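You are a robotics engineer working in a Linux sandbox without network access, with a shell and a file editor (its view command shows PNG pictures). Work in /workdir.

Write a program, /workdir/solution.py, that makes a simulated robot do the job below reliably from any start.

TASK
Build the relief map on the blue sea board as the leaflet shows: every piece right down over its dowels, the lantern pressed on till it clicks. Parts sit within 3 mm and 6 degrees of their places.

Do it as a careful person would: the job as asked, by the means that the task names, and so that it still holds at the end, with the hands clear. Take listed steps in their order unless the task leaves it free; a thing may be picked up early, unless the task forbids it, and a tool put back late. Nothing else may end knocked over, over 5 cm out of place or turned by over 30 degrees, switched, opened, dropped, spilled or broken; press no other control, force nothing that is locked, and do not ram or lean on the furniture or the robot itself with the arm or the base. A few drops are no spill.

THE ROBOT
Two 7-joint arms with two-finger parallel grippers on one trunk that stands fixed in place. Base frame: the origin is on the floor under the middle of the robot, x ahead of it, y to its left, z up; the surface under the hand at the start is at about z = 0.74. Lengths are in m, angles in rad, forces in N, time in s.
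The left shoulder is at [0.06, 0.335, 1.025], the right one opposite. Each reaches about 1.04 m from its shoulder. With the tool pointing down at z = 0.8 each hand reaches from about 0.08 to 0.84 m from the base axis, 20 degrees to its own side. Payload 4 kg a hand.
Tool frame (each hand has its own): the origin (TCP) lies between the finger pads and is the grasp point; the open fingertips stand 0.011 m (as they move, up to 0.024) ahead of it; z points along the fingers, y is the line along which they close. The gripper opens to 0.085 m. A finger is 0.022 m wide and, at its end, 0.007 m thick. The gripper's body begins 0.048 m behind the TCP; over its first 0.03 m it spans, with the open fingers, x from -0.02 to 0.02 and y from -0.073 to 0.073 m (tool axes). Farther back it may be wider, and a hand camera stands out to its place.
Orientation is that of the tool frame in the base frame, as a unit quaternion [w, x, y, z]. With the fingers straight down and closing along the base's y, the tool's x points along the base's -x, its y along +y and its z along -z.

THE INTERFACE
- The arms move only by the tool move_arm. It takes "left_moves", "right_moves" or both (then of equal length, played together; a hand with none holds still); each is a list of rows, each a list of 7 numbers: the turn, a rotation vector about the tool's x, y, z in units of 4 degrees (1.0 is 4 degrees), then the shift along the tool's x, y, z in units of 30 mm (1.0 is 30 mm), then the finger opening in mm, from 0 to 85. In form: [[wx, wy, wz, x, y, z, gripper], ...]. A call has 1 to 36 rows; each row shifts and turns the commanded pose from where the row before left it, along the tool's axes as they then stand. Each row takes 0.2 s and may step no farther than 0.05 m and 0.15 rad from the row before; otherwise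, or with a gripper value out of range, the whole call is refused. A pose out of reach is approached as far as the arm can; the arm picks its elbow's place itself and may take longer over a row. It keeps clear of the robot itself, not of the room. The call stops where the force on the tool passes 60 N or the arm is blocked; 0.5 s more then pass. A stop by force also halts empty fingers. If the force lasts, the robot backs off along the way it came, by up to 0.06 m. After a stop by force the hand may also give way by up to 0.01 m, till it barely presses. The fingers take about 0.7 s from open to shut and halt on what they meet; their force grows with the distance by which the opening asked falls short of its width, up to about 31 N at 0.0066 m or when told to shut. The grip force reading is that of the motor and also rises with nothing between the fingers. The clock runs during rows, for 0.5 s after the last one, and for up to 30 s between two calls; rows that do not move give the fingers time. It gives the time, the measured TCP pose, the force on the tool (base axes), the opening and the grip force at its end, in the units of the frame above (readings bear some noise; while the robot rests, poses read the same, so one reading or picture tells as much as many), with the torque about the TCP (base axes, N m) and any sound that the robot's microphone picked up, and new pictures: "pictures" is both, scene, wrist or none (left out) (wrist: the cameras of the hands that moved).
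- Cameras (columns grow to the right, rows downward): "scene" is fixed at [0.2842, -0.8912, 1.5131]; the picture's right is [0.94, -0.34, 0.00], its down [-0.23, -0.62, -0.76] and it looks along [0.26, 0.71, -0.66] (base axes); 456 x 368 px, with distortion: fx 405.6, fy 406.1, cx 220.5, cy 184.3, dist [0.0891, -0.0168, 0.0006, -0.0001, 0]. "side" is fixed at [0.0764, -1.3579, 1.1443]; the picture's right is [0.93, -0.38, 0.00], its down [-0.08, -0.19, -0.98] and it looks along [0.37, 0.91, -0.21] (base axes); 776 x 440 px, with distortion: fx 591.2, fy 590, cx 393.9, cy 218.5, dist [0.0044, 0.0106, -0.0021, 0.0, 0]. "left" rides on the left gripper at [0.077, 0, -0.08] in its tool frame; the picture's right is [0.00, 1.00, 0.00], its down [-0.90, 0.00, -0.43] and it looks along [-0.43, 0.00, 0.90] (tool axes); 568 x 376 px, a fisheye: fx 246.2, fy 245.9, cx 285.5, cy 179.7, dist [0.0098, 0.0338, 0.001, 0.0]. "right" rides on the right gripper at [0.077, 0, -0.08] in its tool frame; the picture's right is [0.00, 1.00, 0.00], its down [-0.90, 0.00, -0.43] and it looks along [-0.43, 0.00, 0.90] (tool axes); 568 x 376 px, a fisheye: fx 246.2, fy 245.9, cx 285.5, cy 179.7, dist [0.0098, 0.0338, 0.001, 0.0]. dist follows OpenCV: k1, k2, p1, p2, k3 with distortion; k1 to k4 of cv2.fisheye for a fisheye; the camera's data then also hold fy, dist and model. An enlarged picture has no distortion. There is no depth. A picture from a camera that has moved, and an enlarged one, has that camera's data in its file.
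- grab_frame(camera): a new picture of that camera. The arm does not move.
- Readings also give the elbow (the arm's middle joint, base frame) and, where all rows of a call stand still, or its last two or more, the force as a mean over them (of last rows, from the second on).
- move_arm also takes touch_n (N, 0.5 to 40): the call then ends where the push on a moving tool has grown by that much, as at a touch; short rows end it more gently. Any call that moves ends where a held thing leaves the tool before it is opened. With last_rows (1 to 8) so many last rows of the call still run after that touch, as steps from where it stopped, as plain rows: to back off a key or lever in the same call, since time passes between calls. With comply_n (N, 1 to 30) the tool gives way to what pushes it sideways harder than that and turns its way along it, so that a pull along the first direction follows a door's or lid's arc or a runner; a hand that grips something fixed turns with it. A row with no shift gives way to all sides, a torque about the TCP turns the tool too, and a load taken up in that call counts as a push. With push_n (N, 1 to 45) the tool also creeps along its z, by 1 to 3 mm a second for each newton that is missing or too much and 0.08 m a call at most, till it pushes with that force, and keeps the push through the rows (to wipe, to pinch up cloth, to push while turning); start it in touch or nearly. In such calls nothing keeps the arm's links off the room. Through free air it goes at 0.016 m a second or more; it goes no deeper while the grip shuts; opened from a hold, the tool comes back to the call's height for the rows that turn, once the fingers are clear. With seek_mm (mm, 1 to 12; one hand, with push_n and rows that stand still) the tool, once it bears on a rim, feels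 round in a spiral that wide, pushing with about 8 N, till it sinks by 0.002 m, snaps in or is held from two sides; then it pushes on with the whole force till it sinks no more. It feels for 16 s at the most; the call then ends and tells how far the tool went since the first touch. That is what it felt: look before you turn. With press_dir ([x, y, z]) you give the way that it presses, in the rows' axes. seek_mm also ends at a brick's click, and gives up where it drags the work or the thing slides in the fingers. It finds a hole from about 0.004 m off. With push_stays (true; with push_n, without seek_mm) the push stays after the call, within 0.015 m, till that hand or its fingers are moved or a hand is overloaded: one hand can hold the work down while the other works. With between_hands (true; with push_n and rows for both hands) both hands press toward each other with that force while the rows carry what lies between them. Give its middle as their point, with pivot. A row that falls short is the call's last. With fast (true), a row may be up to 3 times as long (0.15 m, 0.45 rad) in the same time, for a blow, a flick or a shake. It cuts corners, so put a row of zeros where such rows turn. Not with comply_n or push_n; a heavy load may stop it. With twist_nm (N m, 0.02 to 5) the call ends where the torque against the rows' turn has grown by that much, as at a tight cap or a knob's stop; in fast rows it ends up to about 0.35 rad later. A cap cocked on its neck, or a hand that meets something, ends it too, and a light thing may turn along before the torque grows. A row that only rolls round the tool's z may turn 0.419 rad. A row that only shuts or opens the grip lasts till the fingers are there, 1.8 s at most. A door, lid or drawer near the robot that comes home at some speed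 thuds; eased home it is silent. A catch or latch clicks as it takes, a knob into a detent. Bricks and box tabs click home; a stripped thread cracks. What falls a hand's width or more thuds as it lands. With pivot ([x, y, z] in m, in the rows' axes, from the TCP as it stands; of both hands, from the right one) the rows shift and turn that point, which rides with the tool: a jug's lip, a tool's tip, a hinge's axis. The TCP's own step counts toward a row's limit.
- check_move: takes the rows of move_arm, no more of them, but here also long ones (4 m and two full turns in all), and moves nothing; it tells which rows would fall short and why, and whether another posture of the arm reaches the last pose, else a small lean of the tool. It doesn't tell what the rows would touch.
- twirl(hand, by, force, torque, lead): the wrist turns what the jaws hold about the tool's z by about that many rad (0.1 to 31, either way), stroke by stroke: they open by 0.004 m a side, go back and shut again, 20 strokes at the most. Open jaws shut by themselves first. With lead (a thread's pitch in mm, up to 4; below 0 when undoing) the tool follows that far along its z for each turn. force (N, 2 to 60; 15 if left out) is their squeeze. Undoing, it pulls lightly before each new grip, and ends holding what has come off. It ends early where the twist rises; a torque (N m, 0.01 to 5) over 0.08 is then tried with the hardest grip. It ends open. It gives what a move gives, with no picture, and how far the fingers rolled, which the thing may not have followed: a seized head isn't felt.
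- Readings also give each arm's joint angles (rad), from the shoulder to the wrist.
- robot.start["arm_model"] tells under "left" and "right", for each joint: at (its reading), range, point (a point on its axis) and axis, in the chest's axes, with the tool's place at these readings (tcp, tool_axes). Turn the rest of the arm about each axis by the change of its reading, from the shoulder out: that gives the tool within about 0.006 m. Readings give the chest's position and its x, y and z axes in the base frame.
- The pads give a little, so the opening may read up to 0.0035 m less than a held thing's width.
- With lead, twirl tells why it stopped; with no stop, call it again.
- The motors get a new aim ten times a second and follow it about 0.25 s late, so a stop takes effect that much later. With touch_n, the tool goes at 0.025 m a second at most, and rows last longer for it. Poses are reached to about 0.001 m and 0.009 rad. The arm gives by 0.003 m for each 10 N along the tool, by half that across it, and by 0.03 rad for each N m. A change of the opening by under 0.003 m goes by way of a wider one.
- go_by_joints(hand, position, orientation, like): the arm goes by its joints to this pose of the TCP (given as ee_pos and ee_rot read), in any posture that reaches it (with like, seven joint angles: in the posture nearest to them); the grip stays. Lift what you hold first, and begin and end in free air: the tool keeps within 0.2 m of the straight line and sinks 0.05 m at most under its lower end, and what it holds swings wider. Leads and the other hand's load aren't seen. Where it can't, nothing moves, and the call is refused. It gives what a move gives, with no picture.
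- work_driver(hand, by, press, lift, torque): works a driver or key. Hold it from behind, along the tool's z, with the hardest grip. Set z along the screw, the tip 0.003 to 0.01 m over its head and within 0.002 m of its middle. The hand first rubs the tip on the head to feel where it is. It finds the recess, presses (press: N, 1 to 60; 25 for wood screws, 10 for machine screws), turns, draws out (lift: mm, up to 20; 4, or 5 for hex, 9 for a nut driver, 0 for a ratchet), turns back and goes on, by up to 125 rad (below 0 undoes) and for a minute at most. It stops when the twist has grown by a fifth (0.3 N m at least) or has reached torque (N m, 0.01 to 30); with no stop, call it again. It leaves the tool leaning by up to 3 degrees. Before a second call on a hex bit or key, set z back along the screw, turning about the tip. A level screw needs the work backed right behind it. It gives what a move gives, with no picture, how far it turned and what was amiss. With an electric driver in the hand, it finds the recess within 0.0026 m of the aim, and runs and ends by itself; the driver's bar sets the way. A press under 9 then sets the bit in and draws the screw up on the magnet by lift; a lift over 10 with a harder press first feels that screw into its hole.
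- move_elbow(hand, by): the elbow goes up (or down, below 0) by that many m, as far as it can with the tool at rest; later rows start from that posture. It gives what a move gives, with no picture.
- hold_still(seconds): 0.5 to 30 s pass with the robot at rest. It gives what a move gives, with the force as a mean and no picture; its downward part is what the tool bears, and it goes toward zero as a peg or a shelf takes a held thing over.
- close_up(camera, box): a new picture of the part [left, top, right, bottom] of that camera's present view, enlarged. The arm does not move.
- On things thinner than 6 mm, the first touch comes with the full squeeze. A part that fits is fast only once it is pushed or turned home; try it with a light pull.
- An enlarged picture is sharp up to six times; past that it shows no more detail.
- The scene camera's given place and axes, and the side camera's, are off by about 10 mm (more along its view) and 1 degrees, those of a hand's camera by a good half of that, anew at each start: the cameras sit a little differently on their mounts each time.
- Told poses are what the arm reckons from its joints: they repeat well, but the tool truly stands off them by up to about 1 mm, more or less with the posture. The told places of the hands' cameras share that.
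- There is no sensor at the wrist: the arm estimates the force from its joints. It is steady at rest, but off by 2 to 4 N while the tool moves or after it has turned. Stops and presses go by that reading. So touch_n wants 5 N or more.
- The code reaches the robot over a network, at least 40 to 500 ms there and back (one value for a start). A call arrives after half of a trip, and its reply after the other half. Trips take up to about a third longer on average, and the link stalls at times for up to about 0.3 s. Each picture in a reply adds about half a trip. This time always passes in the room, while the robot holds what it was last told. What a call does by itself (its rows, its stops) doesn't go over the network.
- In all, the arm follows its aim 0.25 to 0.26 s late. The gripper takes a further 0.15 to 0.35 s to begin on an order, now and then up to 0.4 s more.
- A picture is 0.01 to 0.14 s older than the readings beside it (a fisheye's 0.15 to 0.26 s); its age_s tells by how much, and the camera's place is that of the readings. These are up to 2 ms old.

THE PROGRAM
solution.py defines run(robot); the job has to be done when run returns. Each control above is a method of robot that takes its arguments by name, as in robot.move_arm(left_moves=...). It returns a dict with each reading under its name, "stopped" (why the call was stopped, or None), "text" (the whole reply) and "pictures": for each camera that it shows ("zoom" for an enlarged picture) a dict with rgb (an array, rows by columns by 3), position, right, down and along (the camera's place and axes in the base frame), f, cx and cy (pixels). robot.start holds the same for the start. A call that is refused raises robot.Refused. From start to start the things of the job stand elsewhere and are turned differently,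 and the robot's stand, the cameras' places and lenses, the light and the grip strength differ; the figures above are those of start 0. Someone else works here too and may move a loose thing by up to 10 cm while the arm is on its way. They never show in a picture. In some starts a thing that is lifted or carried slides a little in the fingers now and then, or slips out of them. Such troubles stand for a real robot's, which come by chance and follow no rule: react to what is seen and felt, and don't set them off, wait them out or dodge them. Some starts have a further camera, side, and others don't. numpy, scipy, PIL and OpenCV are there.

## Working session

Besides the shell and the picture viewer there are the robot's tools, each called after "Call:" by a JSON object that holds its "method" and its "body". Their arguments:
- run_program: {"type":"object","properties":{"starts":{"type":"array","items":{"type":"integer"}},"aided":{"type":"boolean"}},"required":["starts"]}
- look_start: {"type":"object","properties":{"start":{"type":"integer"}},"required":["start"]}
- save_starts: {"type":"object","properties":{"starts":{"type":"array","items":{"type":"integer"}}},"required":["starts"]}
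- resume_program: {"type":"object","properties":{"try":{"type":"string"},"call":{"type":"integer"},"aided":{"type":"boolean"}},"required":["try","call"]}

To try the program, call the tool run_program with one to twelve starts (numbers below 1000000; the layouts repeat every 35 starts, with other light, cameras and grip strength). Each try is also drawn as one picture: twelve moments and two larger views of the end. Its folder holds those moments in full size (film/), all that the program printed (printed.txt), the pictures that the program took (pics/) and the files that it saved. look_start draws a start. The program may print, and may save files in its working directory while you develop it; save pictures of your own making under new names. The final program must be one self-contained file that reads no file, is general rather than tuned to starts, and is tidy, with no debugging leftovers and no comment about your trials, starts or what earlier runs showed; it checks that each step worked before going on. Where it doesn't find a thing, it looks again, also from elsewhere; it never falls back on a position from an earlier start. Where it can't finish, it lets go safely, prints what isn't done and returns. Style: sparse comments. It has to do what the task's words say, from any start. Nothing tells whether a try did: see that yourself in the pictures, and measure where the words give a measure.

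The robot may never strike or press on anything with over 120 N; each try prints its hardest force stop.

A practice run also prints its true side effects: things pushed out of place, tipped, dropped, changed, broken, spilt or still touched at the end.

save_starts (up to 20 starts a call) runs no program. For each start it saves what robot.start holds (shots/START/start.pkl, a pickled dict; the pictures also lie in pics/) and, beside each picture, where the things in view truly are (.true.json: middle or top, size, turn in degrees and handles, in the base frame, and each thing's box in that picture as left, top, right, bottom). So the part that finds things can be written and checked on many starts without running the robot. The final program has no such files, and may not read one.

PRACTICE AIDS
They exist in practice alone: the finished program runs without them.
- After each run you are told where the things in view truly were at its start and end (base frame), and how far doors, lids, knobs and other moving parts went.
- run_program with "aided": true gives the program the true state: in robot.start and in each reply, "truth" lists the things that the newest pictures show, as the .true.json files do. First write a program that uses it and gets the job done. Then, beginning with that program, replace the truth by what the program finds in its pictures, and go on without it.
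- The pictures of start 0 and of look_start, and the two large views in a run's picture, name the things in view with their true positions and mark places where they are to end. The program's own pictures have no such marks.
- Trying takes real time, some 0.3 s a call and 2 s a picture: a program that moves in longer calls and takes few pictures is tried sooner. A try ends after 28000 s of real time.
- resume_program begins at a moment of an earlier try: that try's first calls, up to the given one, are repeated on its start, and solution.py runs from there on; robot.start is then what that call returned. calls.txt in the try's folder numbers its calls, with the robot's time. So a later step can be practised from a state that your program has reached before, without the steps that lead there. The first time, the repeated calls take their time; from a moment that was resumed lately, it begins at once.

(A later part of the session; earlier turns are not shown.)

View /workdir/v/a.png

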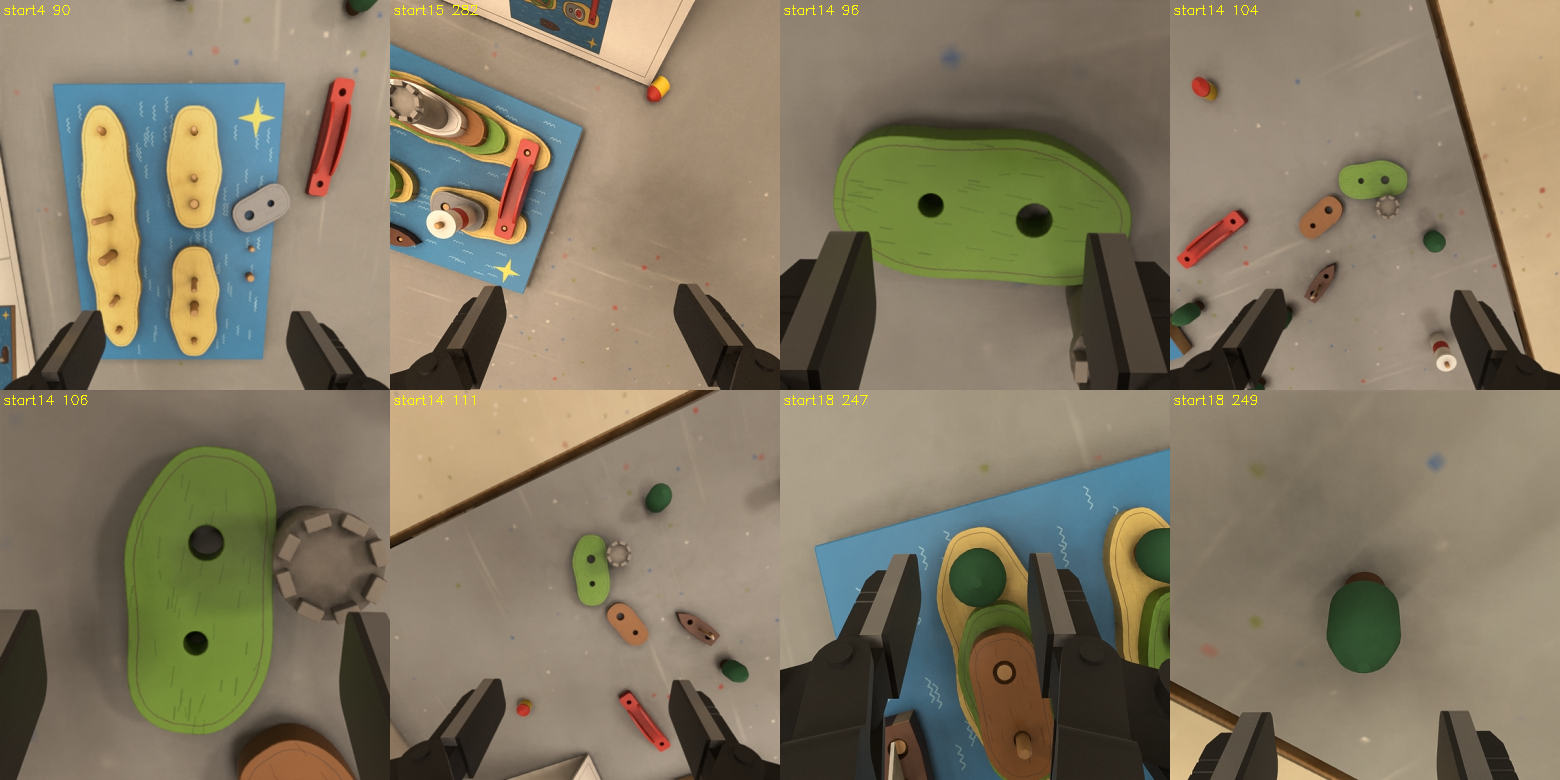

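```bash
cd /workdir/dev; wc -l src/*.py *.py; cat src/a_head.py src/b_solids.py src/c_parts.py
```

```text
    74 src/a_head.py
   150 src/b_solids.py
   117 src/c_parts.py
   150 src/d_views.py
   152 src/e_arm.py
   262 src/f_plan.py
   215 src/g_find.py
   296 src/h_job.py
    84 ba.py
    77 ba0.py
    66 base.py
     9 build.py
    28 col.py
    20 d1.py
     9 d2.py
     7 ed.py
    53 eng.py
    19 grip.py
    15 j1.py
    21 leaf.py
    27 lg.py
    22 mock.py
    10 mont.py
    16 outl.py
    45 outl2.py
    10 ov.py
    33 ov2.py
    50 prof.py
    12 rect.py
  1428 sol.py
    26 t1.py
    36 t2.py
    15 t3.py
    21 t4.py
    15 t5.py
    15 t6.py
    17 t7.py
    16 t8.py
    15 t9.py
    18 x1.py
    35 x_log.py
  3706 total
"""Builds the relief map of the leaflet on the sea board with the two hand cameras."""
import functools
import itertools
from dataclasses import dataclass

import cv2
import numpy as np
from numpy.linalg import inv, norm
from scipy.interpolate import CubicSpline
from scipy.optimize import least_squares
from scipy.spatial import cKDTree
from scipy.spatial.transform import Rotation

MM = 0.001
DEG = np.pi / 180
UP = np.array([0.0, 0.0, 1.0])
HANDS = ("left", "right")
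SIDE = {"left": 1, "right": -1}


class Setback(Exception):
    """A step did not work out and may be tried again."""


# ---------------------------------------------------------------- poses

def frame(origin=(0, 0, 0), axes=np.eye(3)):
    pose = np.eye(4)
    pose[:3, :3], pose[:3, 3] = axes, origin
    return pose


def twist(x):
    return frame(x[:3], Rotation.from_rotvec(x[3:6]).as_matrix())


def untwist(pose):
    return np.r_[pose[:3, 3], Rotation.from_matrix(pose[:3, :3]).as_rotvec()]


def level(origin, yaw=0.0):
    return twist(np.r_[origin, 0, 0, yaw])


def shifted(pose, shift):
    return frame(shift) @ pose


def apply(pose, points):
    return points @ pose[:3, :3].T + pose[:3, 3]


def yaw_of(pose):
    return np.arctan2(pose[1, 0], pose[0, 0])


def tilt_of(pose):
    return np.arccos(np.clip(pose[2, 2], -1, 1))


def wrap(angle):
    return (angle + np.pi) % (2 * np.pi) - np.pi


def unit(v):
    return v / (norm(v, axis=-1, keepdims=True) + 1e-12)


def grid(*axes):
    return np.stack(np.meshgrid(*axes, indexing="ij"), -1).reshape(-1, len(axes))


def spread(low, high, step):
    return np.linspace(low, high, int(np.ceil((high - low) / step - 1e-9)) + 1)


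# ---------------------------------------------------------------- solids
# A solid's edges(eye) gives points, tangents, outward directions and which of them show as edges.

def circle(angles):
    return np.stack([np.cos(angles), np.sin(angles), 0 * angles], -1)


def stack(groups):
    return tuple(np.concatenate(column) for column in zip(*groups))


class Lathe:
    """A turned solid. The profile lists (radius, height) in mm from the foot up; lines are rims that show as creases."""

    def __init__(self, profile, at=(0, 0), lines=(), skip=()):
        self.r, self.z = np.array(profile, float).T * MM
        self.at = np.r_[at, 0] * MM
        self.lines, self.skip = list(lines), list(skip)
        self.low = self.at + [-self.r.max(), -self.r.max(), self.z[0]]
        self.high = self.at + [self.r.max(), self.r.max(), self.z[-1]]

    def contains(self, points):
        q = points - self.at
        return np.hypot(q[..., 0], q[..., 1]) < np.interp(q[..., 2], self.z, self.r, left=0, right=0)

    def skin(self):
        heights = np.unique(np.r_[self.z, spread(self.z[0], self.z[-1], 5 * MM)])
        rings = np.interp(heights, self.z, self.r)[:, None, None] * circle(np.arange(12) * np.pi / 6)
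        return (rings + heights[:, None, None] * UP).reshape(-1, 3) + self.at

    def edges(self, eye):
        eye = eye - self.at
        away, toward = np.hypot(*eye[:2]) + 1e-9, np.arctan2(eye[1], eye[0])
        r, z = np.r_[0, self.r, 0], np.r_[self.z[0], self.z, self.z[-1]]
        dr, dz = np.diff(r), np.diff(z)
        bias = dz * r[:-1] + dr * (eye[2] - z[:-1])
        groups = []
        for k in range(len(self.r)):
            angles = spread(0, 2 * np.pi, np.clip(0.012 * norm(eye) / self.r[k], 0.1, 0.26) if self.r[k] > 5 * MM else 0.45)[:-1]
            below, above = (dz[j] * away * np.cos(angles) > bias[j] for j in (k, k + 1))
            shows = (below | above) if k in self.lines else (below != above)
            out = circle(toward + angles)
            groups.append((self.r[k] * out + self.z[k] * UP, np.cross(UP, out), out, shows & (k not in self.skip)))
        for k in np.flatnonzero(dz > 2.2 * MM):
            cosine = bias[k] / (dz[k] * away)
            count = int(dz[k] / (2.2 * MM) + 0.01)
            along = (np.arange(count)[:, None] + 0.5) / count
            for side in (-1, 1):
                out = circle(np.full(count, toward + side * np.arccos(np.clip(cosine, -1, 1))))
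                step = dr[k] * out + dz[k] * UP
                groups.append((r[k] * out + z[k] * UP + along * step, unit(step), out, np.full(count, abs(cosine) < 0.95)))
        points, *rest = stack(groups)
        return (points + self.at, *rest)


class Slab:
    """A plate with an anticlockwise outline and holes (x, diameter) on its x axis, in mm, set in place by pose."""

    def __init__(self, outline, bottom, top, holes=(), pose=np.eye(4), marks=(), foot=True):
        self.outline = np.array(outline, float) * MM
        self.bottom, self.top, self.pose, self.foot = bottom * MM, top * MM, pose, foot
        self.holes = np.array(holes, float).reshape(-1, 2) * [MM, MM / 2]
        ring = np.roll(self.outline, -self.outline[:, 0].argmin(), 0)
        turn = ring[:, 0].argmax()
        self.lower, self.upper = ring[:turn + 1].T, np.r_[ring[turn:], ring[:1]][::-1].T
        self.rim = self.sample(self.outline)
        self.prints = [self.sample(np.array(mark) * MM) for mark in marks]
        for x, radius in self.holes:
            out = circle(np.arange(20) * np.pi / 10)
            self.prints.append(([x, 0, 0] + radius * out, np.cross(out, UP)))
        self.low, self.high = self.skin().min(0), self.skin().max(0)

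    @staticmethod
    def sample(outline):
        ring = np.c_[np.r_[outline, outline[:1]], np.zeros(len(outline) + 1)]
        length = np.r_[0, np.cumsum(norm(np.diff(ring, axis=0), axis=1))]
        stations = spread(0, length[-1], np.clip(length[-1] / 150, 2.5 * MM, 6 * MM))[:-1] + 1.1 * MM
        points, ahead = (np.stack([np.interp(stations + d, length, c) for c in ring.T], 1) for d in (0, 1e-5))
        return points, unit(ahead - points)

    def span(self, x):
        return np.interp(x, *self.lower, left=0, right=0), np.interp(x, *self.upper, left=0, right=0)

    def contains(self, points):
        q = apply(inv(self.pose), points)
        low, high = self.span(q[..., 0])
        return (q[..., 1] > low) & (q[..., 1] < high) & (q[..., 2] > self.bottom) & (q[..., 2] < self.top)

    def skin(self):
        inner = grid(*(spread(a, b, 8 * MM) for a, b in zip(self.outline.min(0), self.outline.max(0))), [self.top])
        low, high = self.span(inner[:, 0])
        rims = [self.rim[0] + z * UP for z in (self.bottom, self.top)]
        return apply(self.pose, np.concatenate(rims + [inner[(inner[:, 1] > low) & (inner[:, 1] < high)]]))

    def edges(self, eye):
        eye = apply(inv(self.pose), eye)
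        near, far = (self.top, self.bottom) if eye[2] > self.bottom else (self.bottom, self.top)
        groups = [(p + near * UP, t, np.cross(t, UP), np.ones(len(p), bool)) for p, t in [self.rim] + self.prints]
        points, tangents = self.rim[0] + far * UP, self.rim[1]
        out = np.cross(tangents, UP)
        groups.append((points, tangents, out, ((unit(eye - points) * out).sum(1) > 0.15) & self.foot))
        points, tangents, out, shows = stack(groups)
        return apply(self.pose, points), tangents @ self.pose[:3, :3].T, out @ self.pose[:3, :3].T, shows


class Body:
    """Solids that move as one. Those listed as hiding only block the view."""

    def __init__(self, solids, hiding=()):
        self.solids, self.bulk = list(solids), list(solids) + list(hiding)
        self.skin = np.concatenate([s.skin() for s in self.bulk])
        self.low, self.high = self.skin.min(0), self.skin.max(0)
        self.middle = (self.low + self.high) / 2
        self.radius = norm(self.skin - self.middle, axis=1).max()

    def contains(self, points):
        inside = np.zeros(points.shape[:-1], bool)
        within = ((points > self.low) & (points < self.high)).all(-1)
        q = points[within]
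        hit = np.zeros(len(q), bool)
        for s in self.bulk:
            near = ((q > s.low) & (q < s.high)).all(-1)
            if near.any():
                hit[near] |= s.contains(q[near])
        inside[within] = hit
        return inside

    def edges(self, eye):
        return stack([s.edges(eye) for s in self.solids])


def rectangle(x0, y0, x1, y1):
    return [(x0, y0), (x1, y0), (x1, y1), (x0, y1)]


def mirrored(half):
    return list(half) + [(x, -y) for x, y in half[::-1] if y]


def shore(length, width, radii):
    """The outline whose radii, in percent of an ellipse's, are given at even steps round it."""
    radii = np.array(radii.split(), float) / 100
    curve = CubicSpline(np.linspace(0, 2 * np.pi, len(radii) + 1), np.r_[radii, radii[0]], bc_type="periodic")
    angles = np.linspace(0, 2 * np.pi, 240, endpoint=False)
    return curve(angles)[:, None] * circle(angles)[:, :2] * [length / 2, width / 2]


UPRIGHT = twist([0, 0, 0, np.pi / 2, 0, 0])
# ---------------------------------------------------------------- the kit
# Board frame, in mm: x along the long side toward the star, y away from the star, z up from the blue face.

BOARD_THICKNESS = 20 * MM
DOWELS = [  # x, y, height, diameter
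    (-100, 62, 22, 6), (-62, 62, 34, 6), (-12, 62, 47, 9), (26, 62, 58, 6), (106, 62, 22, 6),
    (-114, -24, 22, 6), (-70, -24, 35, 9), (-41, -24, 46, 6), (40, -24, 23, 9), (64, -24, 34, 6), (106, -24, 22, 6),
    (-40, -86, 11, 9), (-8, -86, 11, 6),
]
STAR = circle(np.arange(8) * np.pi / 4)[:, :2] * np.tile([[18.8], [5.1]], (4, 1)) + [120.2, -84.7]
SEA = Slab(rectangle(-149.65, -109.65, 149.65, 109.65), -20, 0, marks=[STAR], foot=False)
BOARD = Body([SEA] + [Lathe([(d / 2, 0), (d / 2, h - 1.2), (d / 2 - 1.2, h)], (x, y), skip=[0]) for x, y, h, d in DOWELS])
SHEET = Slab(rectangle(-210, 0, 210, 300), -9, 0, pose=twist([0, 0, 2 * MM, 60 * DEG, 0, 0]), foot=False,
             marks=[rectangle(51, 12, 145, 84), rectangle(-202, 8, 202, 97)])
LEAFLET = Body([SHEET], [Slab(rectangle(-210, 0, 210, 200), 0, 3), Slab(rectangle(-150, 130, 150, 200), 0, 200)])


@dataclass(eq=False)
class Kind:
    """A sort of part. It is held at grip (x, z), depth behind the fingertips, with the pads turned by skew."""
    name: str
    body: Body
    tints: tuple  # by which it stands out from the table
    grip: tuple = (0, 0)
    depth: float = 6
    skew: float = 0
    symmetry: int = 1  # equal poses in a full turn; 0 for a turned part

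    @property
    def round(self):
        return self.symmetry == 0

    @property
    def flat(self):
        return len(self.body.bulk) == 1 and not self.round


def layer(name, tint, size, holes, radii, grip=0, skew=0):
    return Kind(name, Body([Slab(shore(*size, radii), 0, 12, holes)]), (tint,), (grip, 0), skew=skew * DEG)


TINTS = {  # log of red/green, blue/green and green, each against the table's
    "table": (0, 0, 0), "shade": (0.03, -0.04, -0.45), "white": (-0.04, 0.03, 0.38), "sand": (0.02, -0.39, 0.3),
    "green": (-0.28, -0.8, 0.1), "fir": (-0.48, -0.34, -0.55), "brown": (0.34, -0.43, -0.29),
    "walnut": (0.38, -0.17, -0.9), "red": (0.85, -0.06, -0.87),
}

LONG_BEACH = layer(
    "long beach", "sand", (252, 57), [(-103, 7), (-65, 7), (-15, 10), (23, 7), (103, 7)],
    "98.9 99.2 100.5 102.2 103.9 105.8 106.9 104.1 96.8 96.9 99.8 102.2 95.2 89.4 88.6 95.8 100.2 96.9 93.6 96.3 "
    "106.5 107.9 106.2 104.6 103.7 103.0 102.0 101.1 100.7 101.1 102.1 103.3 104.8 106.6 108.1 104.5 98.7 100.3 "
    "103.6 96.0 89.7 93.1 98.1 91.5 89.7 98.4 102.6 98.6 97.8 105.0 106.9 105.0 103.2 101.8 100.5 99.4", 3, -1.8)
MIDDLE_BEACH = layer(
    "middle beach", "sand", (132, 55), [(-44, 7), (0, 10), (29, 7)],
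    "99.7 100.6 102.6 105.0 107.3 108.7 106.5 97.5 90.7 90.6 94.9 101.3 103.4 101.3 99.7 100.4 103.0 103.9 102.5 100.6 "
    "99.7 100.6 102.0 102.9 103.0 104.1 106.3 105.8 95.6 88.6 90.6 99.1 103.3 100.5 98.4 100.5 104.9 105.0 102.8 100.6",
    0, -6.2)
SHORT_BEACH = layer(
    "short beach", "sand", (112, 54), [(-32, 10), (-8, 7), (34, 7)],
    "99.9 101.7 104.4 103.6 97.1 94.7 97.4 99.6 97.4 94.7 97.1 103.6 104.4 101.6 "
    "99.9 101.7 105.1 106.6 98.8 93.0 97.0 99.0 94.3 92.0 101.3 107.5 105.1 101.7", 0, 1.2)
LONG_GRASS = layer(
    "long grass", "green", (164, 49), [(-63, 7), (-13, 10), (25, 7)],
    "100.8 101.8 103.9 105.9 105.6 102.9 95.2 93.6 96.5 99.3 95.8 90.2 88.8 96.5 106.5 107.5 106.0 104.6 103.3 101.8 "
    "101.0 101.9 103.3 103.7 104.2 105.9 106.8 96.5 89.4 93.8 97.7 94.0 89.4 94.8 105.3 104.8 102.8 101.6 102.2 101.5",
    0, 4)
SHORT_GRASS = layer(
    "short grass", "green", (83, 44), [(-14.5, 10), (14.5, 7)],
    "99.6 101.1 104.2 107.2 109.2 107.8 99.6 92.1 90.8 96.2 105.1 108.0 105.8 101.5 "
    "99.5 101.1 103.8 103.3 103.9 106.1 104.8 97.0 92.5 95.6 105.6 108.8 105.6 101.6", 0, 5.8)
ROCK = layer(
    "rock", "shade", (59, 35), [(-13, 10), (11, 7)],
    "100.9 102.9 107.6 112.5 113.9 108.2 100.7 97.4 100.1 106.8 111.0 109.0 104.1 99.5 "
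    "97.6 99.5 104.5 110.3 113.4 109.0 100.8 97.7 102.2 111.8 116.3 113.3 107.8 103.2", -1)
LONG_HILL = layer(
    "long hill", "brown", (108, 41), [(-22, 10), (16, 7)],
    "100.0 101.9 105.6 108.7 105.4 93.9 89.5 93.4 101.7 104.3 102.8 102.3 102.5 101.0 "
    "99.7 101.5 105.0 105.6 98.3 95.7 100.0 99.9 94.0 92.7 102.9 108.7 105.4 101.8", 0, -6)
SHORT_HILL = layer(
    "short hill", "brown", (64, 34), [(-15, 10), (14, 7)],
    "99.7 101.5 105.1 107.0 103.2 96.5 92.8 93.9 100.1 107.8 110.5 108.7 104.8 101.0 "
    "99.1 101.0 105.8 109.2 108.1 99.5 92.5 92.5 99.3 108.3 111.2 109.2 105.5 101.5", 0, -4)
SNOW = layer(
    "snow", "white", (78, 34), [(-21, 10), (17, 7)],
    "99.7 101.4 103.5 102.5 99.3 98.0 99.5 101.9 103.3 102.6 102.2 102.9 103.1 101.2 "
    "99.7 101.5 105.3 108.3 105.7 95.5 90.1 92.8 101.4 106.8 106.1 104.7 103.3 101.2", 0, -6)

HULL = Slab(mirrored([(-28, -8.9), (-12, -10.9), (12, -10.4), (24.8, -7), (35.8, 0)]), 0, 12, [(-16, 10), (16, 7)])
SAIL = Slab([(-22, 13), (1, 13), (1, 45), (-3, 45)], -2, 2, pose=UPRIGHT)
BOAT = Kind("boat", Body([HULL, Lathe([(1.4, 12), (1.4, 46)], skip=[0])], [SAIL]), ("walnut",))
DECK = Slab(mirrored([(-54.8, -7.8), (-52.8, -9.8), (52.8, -9.8), (54.8, -7.8)]), 0, 10.5, [(-43, 7), (43, 7)])
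ARCH = [(-34.5, 10), (34.5, 10), (34.5, 14), (18, 21), (0, 23), (-18, 21), (-34.5, 14)]
BRIDGE = Kind("bridge", Body([DECK], [Slab(ARCH, z, z + 3.5, pose=UPRIGHT) for z in (-10, 6.5)]), ("red",), symmetry=2)
TREE = Kind("tree", Body([Lathe([(8, 0), (8, 13), (12.5, 13), (12.5, 28.4), (9.1, 36.3), (2.4, 44.3)], lines=[2])]),
            ("fir",), (0, 21), 11, symmetry=0)
LIGHTHOUSE = Kind("lighthouse", Body([Lathe([(11.6, 0), (11.3, 20.6), (11.15, 33), (10.95, 47), (13, 47), (13, 50),
                                             (3, 50), (3, 55.5), (2, 56.5)], lines=[1, 2, 5])]),
                  ("white", "red"), (0, 48), 16, symmetry=0)
TOWER = Kind("tower", Body([Lathe([(11.5, 0), (11.5, 31), (13.5, 33.5), (13.5, 37)])], [Lathe([(13.2, 37), (13.2, 42)])]),
             ("shade",), (0, 35), 16, symmetry=0)
LANTERN = Kind("lantern", Body([Lathe([(9, 0), (9, 13), (9.5, 13), (9.5, 15), (4, 21)], lines=[2, 3, 4])]),
               ("red",), (0, 10), 7, symmetry=0)


def place(kind, x, y, z, turn=0):
    return kind, level(np.array([x, y, z]) * MM, turn * DEG)


LEAFLET_ORDER = [
    place(SHORT_BEACH, 72, -24, 0), place(MIDDLE_BEACH, -70, -24, 0), place(LONG_BEACH, 3, 62, 0),
    place(ROCK, 53, -24, 12), place(SHORT_GRASS, -55.5, -24, 12), place(LONG_GRASS, 1, 62, 12),
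    place(SHORT_HILL, -55, -24, 24), place(LONG_HILL, 10, 62, 24),
    place(BOAT, -24, -86, 0), place(SNOW, 9, 62, 36),
    place(BRIDGE, 106, 19, 12, 90), place(LIGHTHOUSE, 64, -24, 24), place(TOWER, 26, 62, 48),
    place(TREE, -100, 62, 12), place(TREE, -62, 62, 24), place(TREE, -114, -24, 12), place(TREE, -41, -24, 36),
    place(LANTERN, 64, -24, 74),
]
```

```bash
cd /workdir/dev; cat src/d_views.py src/e_arm.py
```

```text
# ---------------------------------------------------------------- pictures

SIGHT_STEPS = np.r_[1.0:12:1.5, 12:60:3, 60:330:6] * MM


def camera_pose(picture):
    axes = np.stack([picture[key] for key in ("right", "down", "along")], 1)
    return frame(picture["position"], Rotation.from_matrix(axes).as_matrix())


def to_pixels(lens, points):
    x, y, z = np.moveaxis(points, -1, 0)
    if lens.get("model") == "fisheye":
        aside = np.hypot(x, y) + 1e-12
        angle = np.arctan2(aside, z)
        scale = angle * np.polyval(np.r_[lens["dist"][::-1], 1], angle ** 2) / aside
    else:
        scale = 1 / np.maximum(z, 1e-4)
    return np.stack([lens["cx"] + lens["f"] * x * scale, lens["cy"] + lens.get("fy", lens["f"]) * y * scale], -1)


def hidden(points, eye, blockers):
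    """Which points the (body, pose) pairs hide from the eye."""
    toward, result = unit(eye - points), np.zeros(len(points), bool)
    for body, pose in blockers:
        offset = apply(pose, body.middle) - points
        along = np.clip((offset * toward).sum(1), 0, norm(eye - points, axis=1))
        near = np.flatnonzero((norm(offset - along[:, None] * toward, axis=1) < body.radius) & ~result)
        if len(near):
            start, way = apply(inv(pose), points[near]), toward[near] @ pose[:3, :3]
            result[near] = body.contains(start[:, None] + SIGHT_STEPS[:, None] * way[:, None]).any(1)
    return result


class View:
    """A picture with its camera's pose, as corrected by mount. A hand's picture also has the tool's pose and boxes."""

    def __init__(self, picture, told, mount=np.eye(4), tool=np.eye(4), boxes=np.zeros((0, 2, 3))):
        self.lens, self.tool, self.boxes = picture, tool, boxes
        self.image = np.asarray(picture["rgb"], np.float32)
        self.size = np.array(self.image.shape[1::-1])
        self.told, self.pose = told, told @ mount
        steps = self.image[::4, 3:] - self.image[::4, :-3]
        self.grain = 1.0 + 1.5 * np.median(norm(steps, axis=2))

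    @property
    def eye(self):
        return self.pose[:3, 3]

    def relief(self):
        """For eight directions, how clearly an edge runs across each at or beside a pixel."""
        smooth = cv2.GaussianBlur(self.image, (0, 0), 0.7)
        dx, dy = (cv2.Sobel(smooth, -1, *order, scale=0.4) for order in ((1, 0), (0, 1)))
        xx, xy, yy = (dx * dx).sum(2), (dx * dy).sum(2), (dy * dy).sum(2)
        ways = circle(np.arange(8) * np.pi / 8).astype(np.float32)
        slopes = np.sqrt(np.abs([c * c * xx + 2 * c * s * xy + s * s * yy for c, s, _ in ways]))
        clear = np.maximum(slopes - np.roll(slopes, 4, 0) - np.float32(0.5 * self.grain), 0)
        blur = 1 + (self.lens["f"] > 300) + (self.lens["f"] > 600)
        return np.stack([cv2.GaussianBlur(cv2.dilate(c / (c + 2 * self.grain), np.ones((2 * blur + 1,) * 2)), (0, 0), blur)
                         for c in clear])

    def project(self, points):
        return to_pixels(self.lens, apply(inv(self.pose), points))

    def inside(self, pixels, border=3):
        return ((pixels > border) & (pixels < self.size - 1 - border)).all(-1)

    def sample(self, pixels, image=None):
        pixels = pixels.astype(np.float32)
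        return cv2.remap(self.image if image is None else image, pixels[..., 0], pixels[..., 1], cv2.INTER_LINEAR,
                         borderMode=cv2.BORDER_REPLICATE)

    def pixel_size(self, point):
        return norm(point - self.eye) / self.lens["f"]

    def covered(self, points, blockers):
        """Which points lie behind the hand or the blockers."""
        start, eye = apply(inv(self.tool), points)[:, None, None], apply(inv(self.tool), self.eye)
        crossings = np.sort((self.boxes - start) / (eye - start + 1e-12), axis=2)
        result = (np.maximum(crossings[:, :, 0].max(2), 0) < np.minimum(crossings[:, :, 1].min(2), 1)).any(1)
        result[~result] = hidden(points[~result], self.eye, blockers)
        return result

    def trace(self, body, pose, blockers=()):
        """The body's edge points that can be seen, with the edges' normals in the picture."""
        points, tangents, out, shows = body.edges(apply(inv(pose), self.eye))
        beside = apply(pose, (points + 0.4 * MM * out)[shows])
        points, tangents = apply(pose, points[shows]), tangents[shows] @ pose[:3, :3].T
        pixels = self.project(points)
        keep = self.inside(pixels)
        keep[keep] = ~self.covered(beside[keep], [(body, pose), *blockers])
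        along = unit(self.project(points[keep] + 1e-4 * tangents[keep]) - pixels[keep])
        return points[keep], along[:, ::-1] * [-1, 1]

    def edges_near(self, pixels, normals, reach):
        """The offset and the strength of the likeliest edge along each normal."""
        steps = np.arange(-round(2 * reach) - 3, round(2 * reach) + 4) / 2
        line = pixels[:, None] + steps[:, None] * normals[:, None]
        colour = sum(self.sample(line + side * (normals[:, ::-1] * [1, -1])[:, None]) for side in (-0.8, 0, 0.8)) / 3
        slope = norm(colour[:, :-4] + colour[:, 1:-3] - colour[:, 3:-1] - colour[:, 4:], axis=2) / 2
        before, here, after = slope[:, :-2], slope[:, 1:-1], slope[:, 2:]
        rank = ((here >= before) & (here > after)) * np.sqrt(here) * np.exp(-0.5 * (steps[3:-3] / reach) ** 2)
        best = np.arange(len(pixels)), rank.argmax(1)
        bend = np.minimum(before[best] - 2 * here[best] + after[best], -1e-6)
        offset = steps[3:-3][best[1]] + np.clip(0.25 * (before[best] - after[best]) / bend, -0.5, 0.5)
        return offset, np.where(rank[best] > 0, here[best], 0)


@dataclass
class Match:
    pose: np.ndarray
    share: float  # of the edge points in view, the part that lies on an edge of the picture
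    count: int

    def shows(self, kind):
        return self.share > (0.86 if kind.flat else 0.72) and self.count >= 20


def fit(views, body, pose, play, reaches, blockers=(), pivot=None):
    """Moves a body onto the edges in the views. play is how far it is likely to be off, as a twist about pivot."""
    pivot = level(pose[:3, 3], yaw_of(pose)) if pivot is None else pivot
    carried, x, prior = inv(pivot) @ pose, np.zeros(6), np.asarray(play, float) ** -2
    share, count = 0.0, 0
    for reach in reaches:
        now, found = pivot @ twist(x), []
        for view in views:
            points, normals = view.trace(body, now @ carried, blockers)
            if len(points):
                pixels, size = view.project(points), view.pixel_size(points.mean(0))
                span = np.clip(reach / size, 1.5, 40)
                offset, strength = view.edges_near(pixels, normals, span)
                found.append((view, apply(inv(now), points), normals, (pixels * normals).sum(1) + offset,
                              np.clip(strength / view.grain - 1, 0, 4) / 4, max(span / 5, 0.4), max(0.4 * MM / size, 0.8)))
        if not found:
            return Match(pose, 0.0, 0)
        for _ in range(4):
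            now, normal, slope, hits = pivot @ twist(x), np.diag(prior), prior * x, []
            for view, local, normals, target, weight, scale, tolerance in found:
                probes = apply(now, local)[:, None] + np.r_[np.zeros((1, 3)), 1e-5 * pivot[:3, :3].T]
                across = (view.project(probes) * normals[:, None]).sum(2)
                miss, rate = across[:, 0] - target, (across[:, 1:] - across[:, :1]) / 1e-5
                jacobian = np.c_[rate, np.cross(local @ twist(x)[:3, :3].T, rate)]
                trust = weight / (scale ** 2 + miss ** 2)
                normal = normal + jacobian.T @ (jacobian * trust[:, None])
                slope = slope + jacobian.T @ (trust * miss)
                hits.append((abs(miss) < tolerance) & (weight > 0))
            x = x - np.linalg.solve(normal, slope)
        share, count = np.concatenate(hits).mean(), sum(map(len, hits))
    return Match(pivot @ twist(x) @ carried, share, count)
# ---------------------------------------------------------------- arms

UPPER_ARM, FOREARM, HAND_LENGTH = 0.4208, 0.3143, 0.3095
WIDE_OPEN = 85 * MM
REST_JOINTS = [-0.7, 0.35, 0.0, 1.6, 0.0, 1.2, 1.8]
HOUSING = np.array([  # boxes in the tool frame, mirrored in y: knuckles, base, plug, camera, module, wrist
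    [[-20, 0, -95], [20, 73, -50]], [[-40, 0, -150], [40, 42, -66]], [[-62, 0, -118], [-30, 20, -75]],
    [[30, 0, -120], [100, 18, -70]], [[25, 0, -170], [90, 48, -130]], [[-47, 0, -360], [47, 47, -150]]]) * MM


def hand_axes(yaw, lean):
    """Fingers down with the camera toward -x, leant so that the wrist goes toward +x, then turned by yaw."""
    return Rotation.from_euler("yz", [lean, yaw]).as_matrix() @ np.diag([-1.0, 1, -1])


def fingertip(opening):
    """How far the fingertips stand ahead of the tool's origin."""
    return np.sqrt(0.0575 ** 2 - (opening / 2 - 0.0055) ** 2) - 0.033


def finger_boxes(opening):
    boxes = np.array([[[-11, 0, -38], [11, 8, 0]], [[-13, 0, -60], [13, 15, -19]], [[-13, 0, -60], [13, 23, -33]],
                      [[-20, -6, -75], [20, 31, -44]]]) * MM
    return boxes + [0, opening / 2, fingertip(opening)]


def lowest(boxes, pose):
    """The height of the lowest corner of each box and its mirror image."""
    up = pose[2, :3] * [1, -np.sign(pose[2, 1]), 1]
    return pose[2, 3] + (boxes * up).min(1).sum(1)


def gap(boxes, pose, points):
    """The least distance, up to 50 mm, from the points to the boxes or their mirror images."""
    local = (points - pose[:3, 3]) @ pose[:3, :3]
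    local[:, 1] = abs(local[:, 1])
    local = local[((local > boxes[:, 0].min(0) - 0.05) & (local < boxes[:, 1].max(0) + 0.05)).all(1), None]
    beyond = np.maximum(np.maximum(boxes[:, 0] - local, local - boxes[:, 1]), 0)
    return np.sqrt((beyond ** 2).sum(2).min(initial=0.05 ** 2))


def wrist_of(pose):
    return pose[:3, 3] - HAND_LENGTH * pose[:3, 2]


class Arm:

    def __init__(self, robot, name):
        self.robot, self.name, self.side = robot, name, SIDE[name]
        self.reply = start = robot.start
        joints = np.array(start["arm_model"][name]["point"])
        self.shoulder = np.array(start["chest position"]) + joints[1] @ np.array(start["chest axes"])
        self.rest = frame((0.4, 0.61 * self.side, 1.02), hand_axes(2.0 * self.side, 0))
        self.opening = WIDE_OPEN
        self.lens = start["pictures"][name]
        self.camera = inv(self.pose) @ camera_pose(self.lens)
        self.mount = np.eye(4)
        self.load = self.held = self.gripped = None  # the part in the hand, its pose in the tool frame, its width

    def reading(self, key):
        return np.array(self.reply[f"{self.name}_{key}"])

    @property
    def pose(self):
        return frame(self.reading("ee_pos"), Rotation.from_quat(np.roll(self.reading("ee_rot"), -1)).as_matrix())

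    @property
    def width(self):
        return float(self.reading("grip_width"))

    def wind(self, pose):
        """How far the hand is turned from the way that the arm points, and that way."""
        way = np.arctan2(*(wrist_of(pose) - self.shoulder)[1::-1])
        yaw = np.arctan2(-pose[0, 1], pose[1, 1])
        return (self.side * (yaw - way) + 0.35) % (2 * np.pi) - 0.35, way

    def slack(self, pose):
        """Roughly how far the pose lies within the arm's reach; below zero it doesn't."""
        wrist = wrist_of(pose)
        span = norm(wrist - self.shoulder)
        if not 0.3 < span < 0.724:
            return min(span - 0.3, 0.724 - span)
        out = (wrist - self.shoulder) / span
        ahead = (UPPER_ARM ** 2 - FOREARM ** 2 + span ** 2) / (2 * span)
        forearm = (span - ahead) * out - np.sqrt(UPPER_ARM ** 2 - ahead ** 2) * unit(UP - out[2] * out)
        across = unit(np.cross(UP, out))
        along, aside, under = np.array([unit(forearm), across, np.cross(across, unit(forearm))]) @ pose[:3, 2]
        wind = self.wind(pose)[0]
        return min(span - 0.3, 0.724 - span, wrist[0] - 0.24, 0.2 * (under + 0.3 * abs(aside) - 0.3), 0.2 * (along + 0.39),
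                   0.15 * (wind - 0.1), 0.15 * (5.6 - wind))

    def between(self, first, last, step=0.04):
        """Poses up to the last one, a row apart. The wrist keeps to a straight line and within its turning range."""
        yaws = [way + self.side * wind for wind, way in (self.wind(first), self.wind(last))]
        tilts = [level((0, 0, 0), -yaw)[:3, :3] @ pose[:3, :3] for yaw, pose in zip(yaws, (first, last))]
        tip = Rotation.from_matrix(tilts[1] @ tilts[0].T).as_rotvec()
        turn = abs(yaws[1] - yaws[0]) + norm(tip)
        swing = HAND_LENGTH * (norm(tip) + abs(yaws[1] - yaws[0]) * max(norm(t[:2, 2]) for t in tilts))
        count = int(np.ceil(max((norm(wrist_of(last) - wrist_of(first)) + swing) / step, turn / 0.14, 1e-6)))
        poses = []
        for s in np.arange(1, count + 1) / count:
            axes = level((0, 0, 0), yaws[0] + s * (yaws[1] - yaws[0]))[:3, :3] @ twist(np.r_[0, 0, 0, s * tip])[:3, :3] @ tilts[0]
            origin = (1 - s) * wrist_of(first) + s * wrist_of(last) + HAND_LENGTH * axes[:, 2]
            poses.append(frame([*origin[:2], (1 - s) * first[2, 3] + s * last[2, 3]], axes))
        return poses

    def play(self, poses, **options):
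        """Runs one row to each pose. Tells why it stopped, or None."""
        steps = [untwist(inv(a) @ b) for a, b in zip([self.pose] + poses, poses)]
        rows = [[float(v) for v in (*s[3:] / (4 * DEG), *s[:3] / (30 * MM), self.opening / MM)] for s in steps]
        for first in range(0, len(rows), 36):
            self.reply = self.robot.move_arm(**{f"{self.name}_moves": rows[first:first + 36]}, **options)
            if self.reply["stopped"]:
                return self.reply["stopped"]
        return "fell short" if norm(self.pose[:3, 3] - poses[-1][:3, 3]) > 7 * MM else None

    def go(self, *stations, step=0.04, rest=2, **options):
        """Moves through the stations, with a pause at each so that no corner is cut."""
        poses = []
        for station in stations:
            poses += self.between(poses[-1] if poses else self.pose, station, step) + [station]
        return self.play(poses[:-1] + poses[-1:] * rest, **options)

    def unwind(self):
        """Goes to the resting place by the joints, in the usual posture."""
        self.reply = self.robot.go_by_joints(
            hand=self.name, position=self.rest[:3, 3].tolist(), like=REST_JOINTS,
            orientation=np.roll(Rotation.from_matrix(self.rest[:3, :3]).as_quat(), 1).tolist())

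    def grip(self, opening):
        self.opening = float(np.clip(opening, 0, WIDE_OPEN))
        self.play([self.pose] * 2)

    def look(self, points=None):
        """A new picture: the whole fisheye view, or an enlarged part of it that holds the points."""
        if points is None:
            picture = self.robot.grab_frame(camera=self.name)["pictures"][self.name]
        else:
            size = np.array(self.lens["rgb"].shape[1::-1]) - 1
            pixels = to_pixels(self.lens, apply(inv(self.pose @ self.camera @ self.mount), points))
            low, high = np.maximum(pixels.min(0), [110, 0]), np.minimum(pixels.max(0), size - [110, 0])
            half = np.clip((high - low).max() / 2 + 8, 47, 150)
            middle = np.clip((low + high) / 2, half, size - half)
            box_ = [int(v) for v in (*(middle - half), *(middle + half))]
            picture = self.robot.close_up(camera=self.name, box=box_)["pictures"]["zoom"]
        return self.view(picture, self.width)

    def view(self, picture, width):
        boxes = np.r_[finger_boxes(width), HOUSING[1:2]] + [[-2 * MM], [2 * MM]]
        boxes = np.r_[boxes, np.sort(boxes * [1, -1, 1], axis=1)]
        tool = frame(self.pose[:3, 3], camera_pose(picture)[:3, :3] @ self.camera[:3, :3].T)
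        return View(picture, tool @ self.camera, self.mount, tool, boxes)
```

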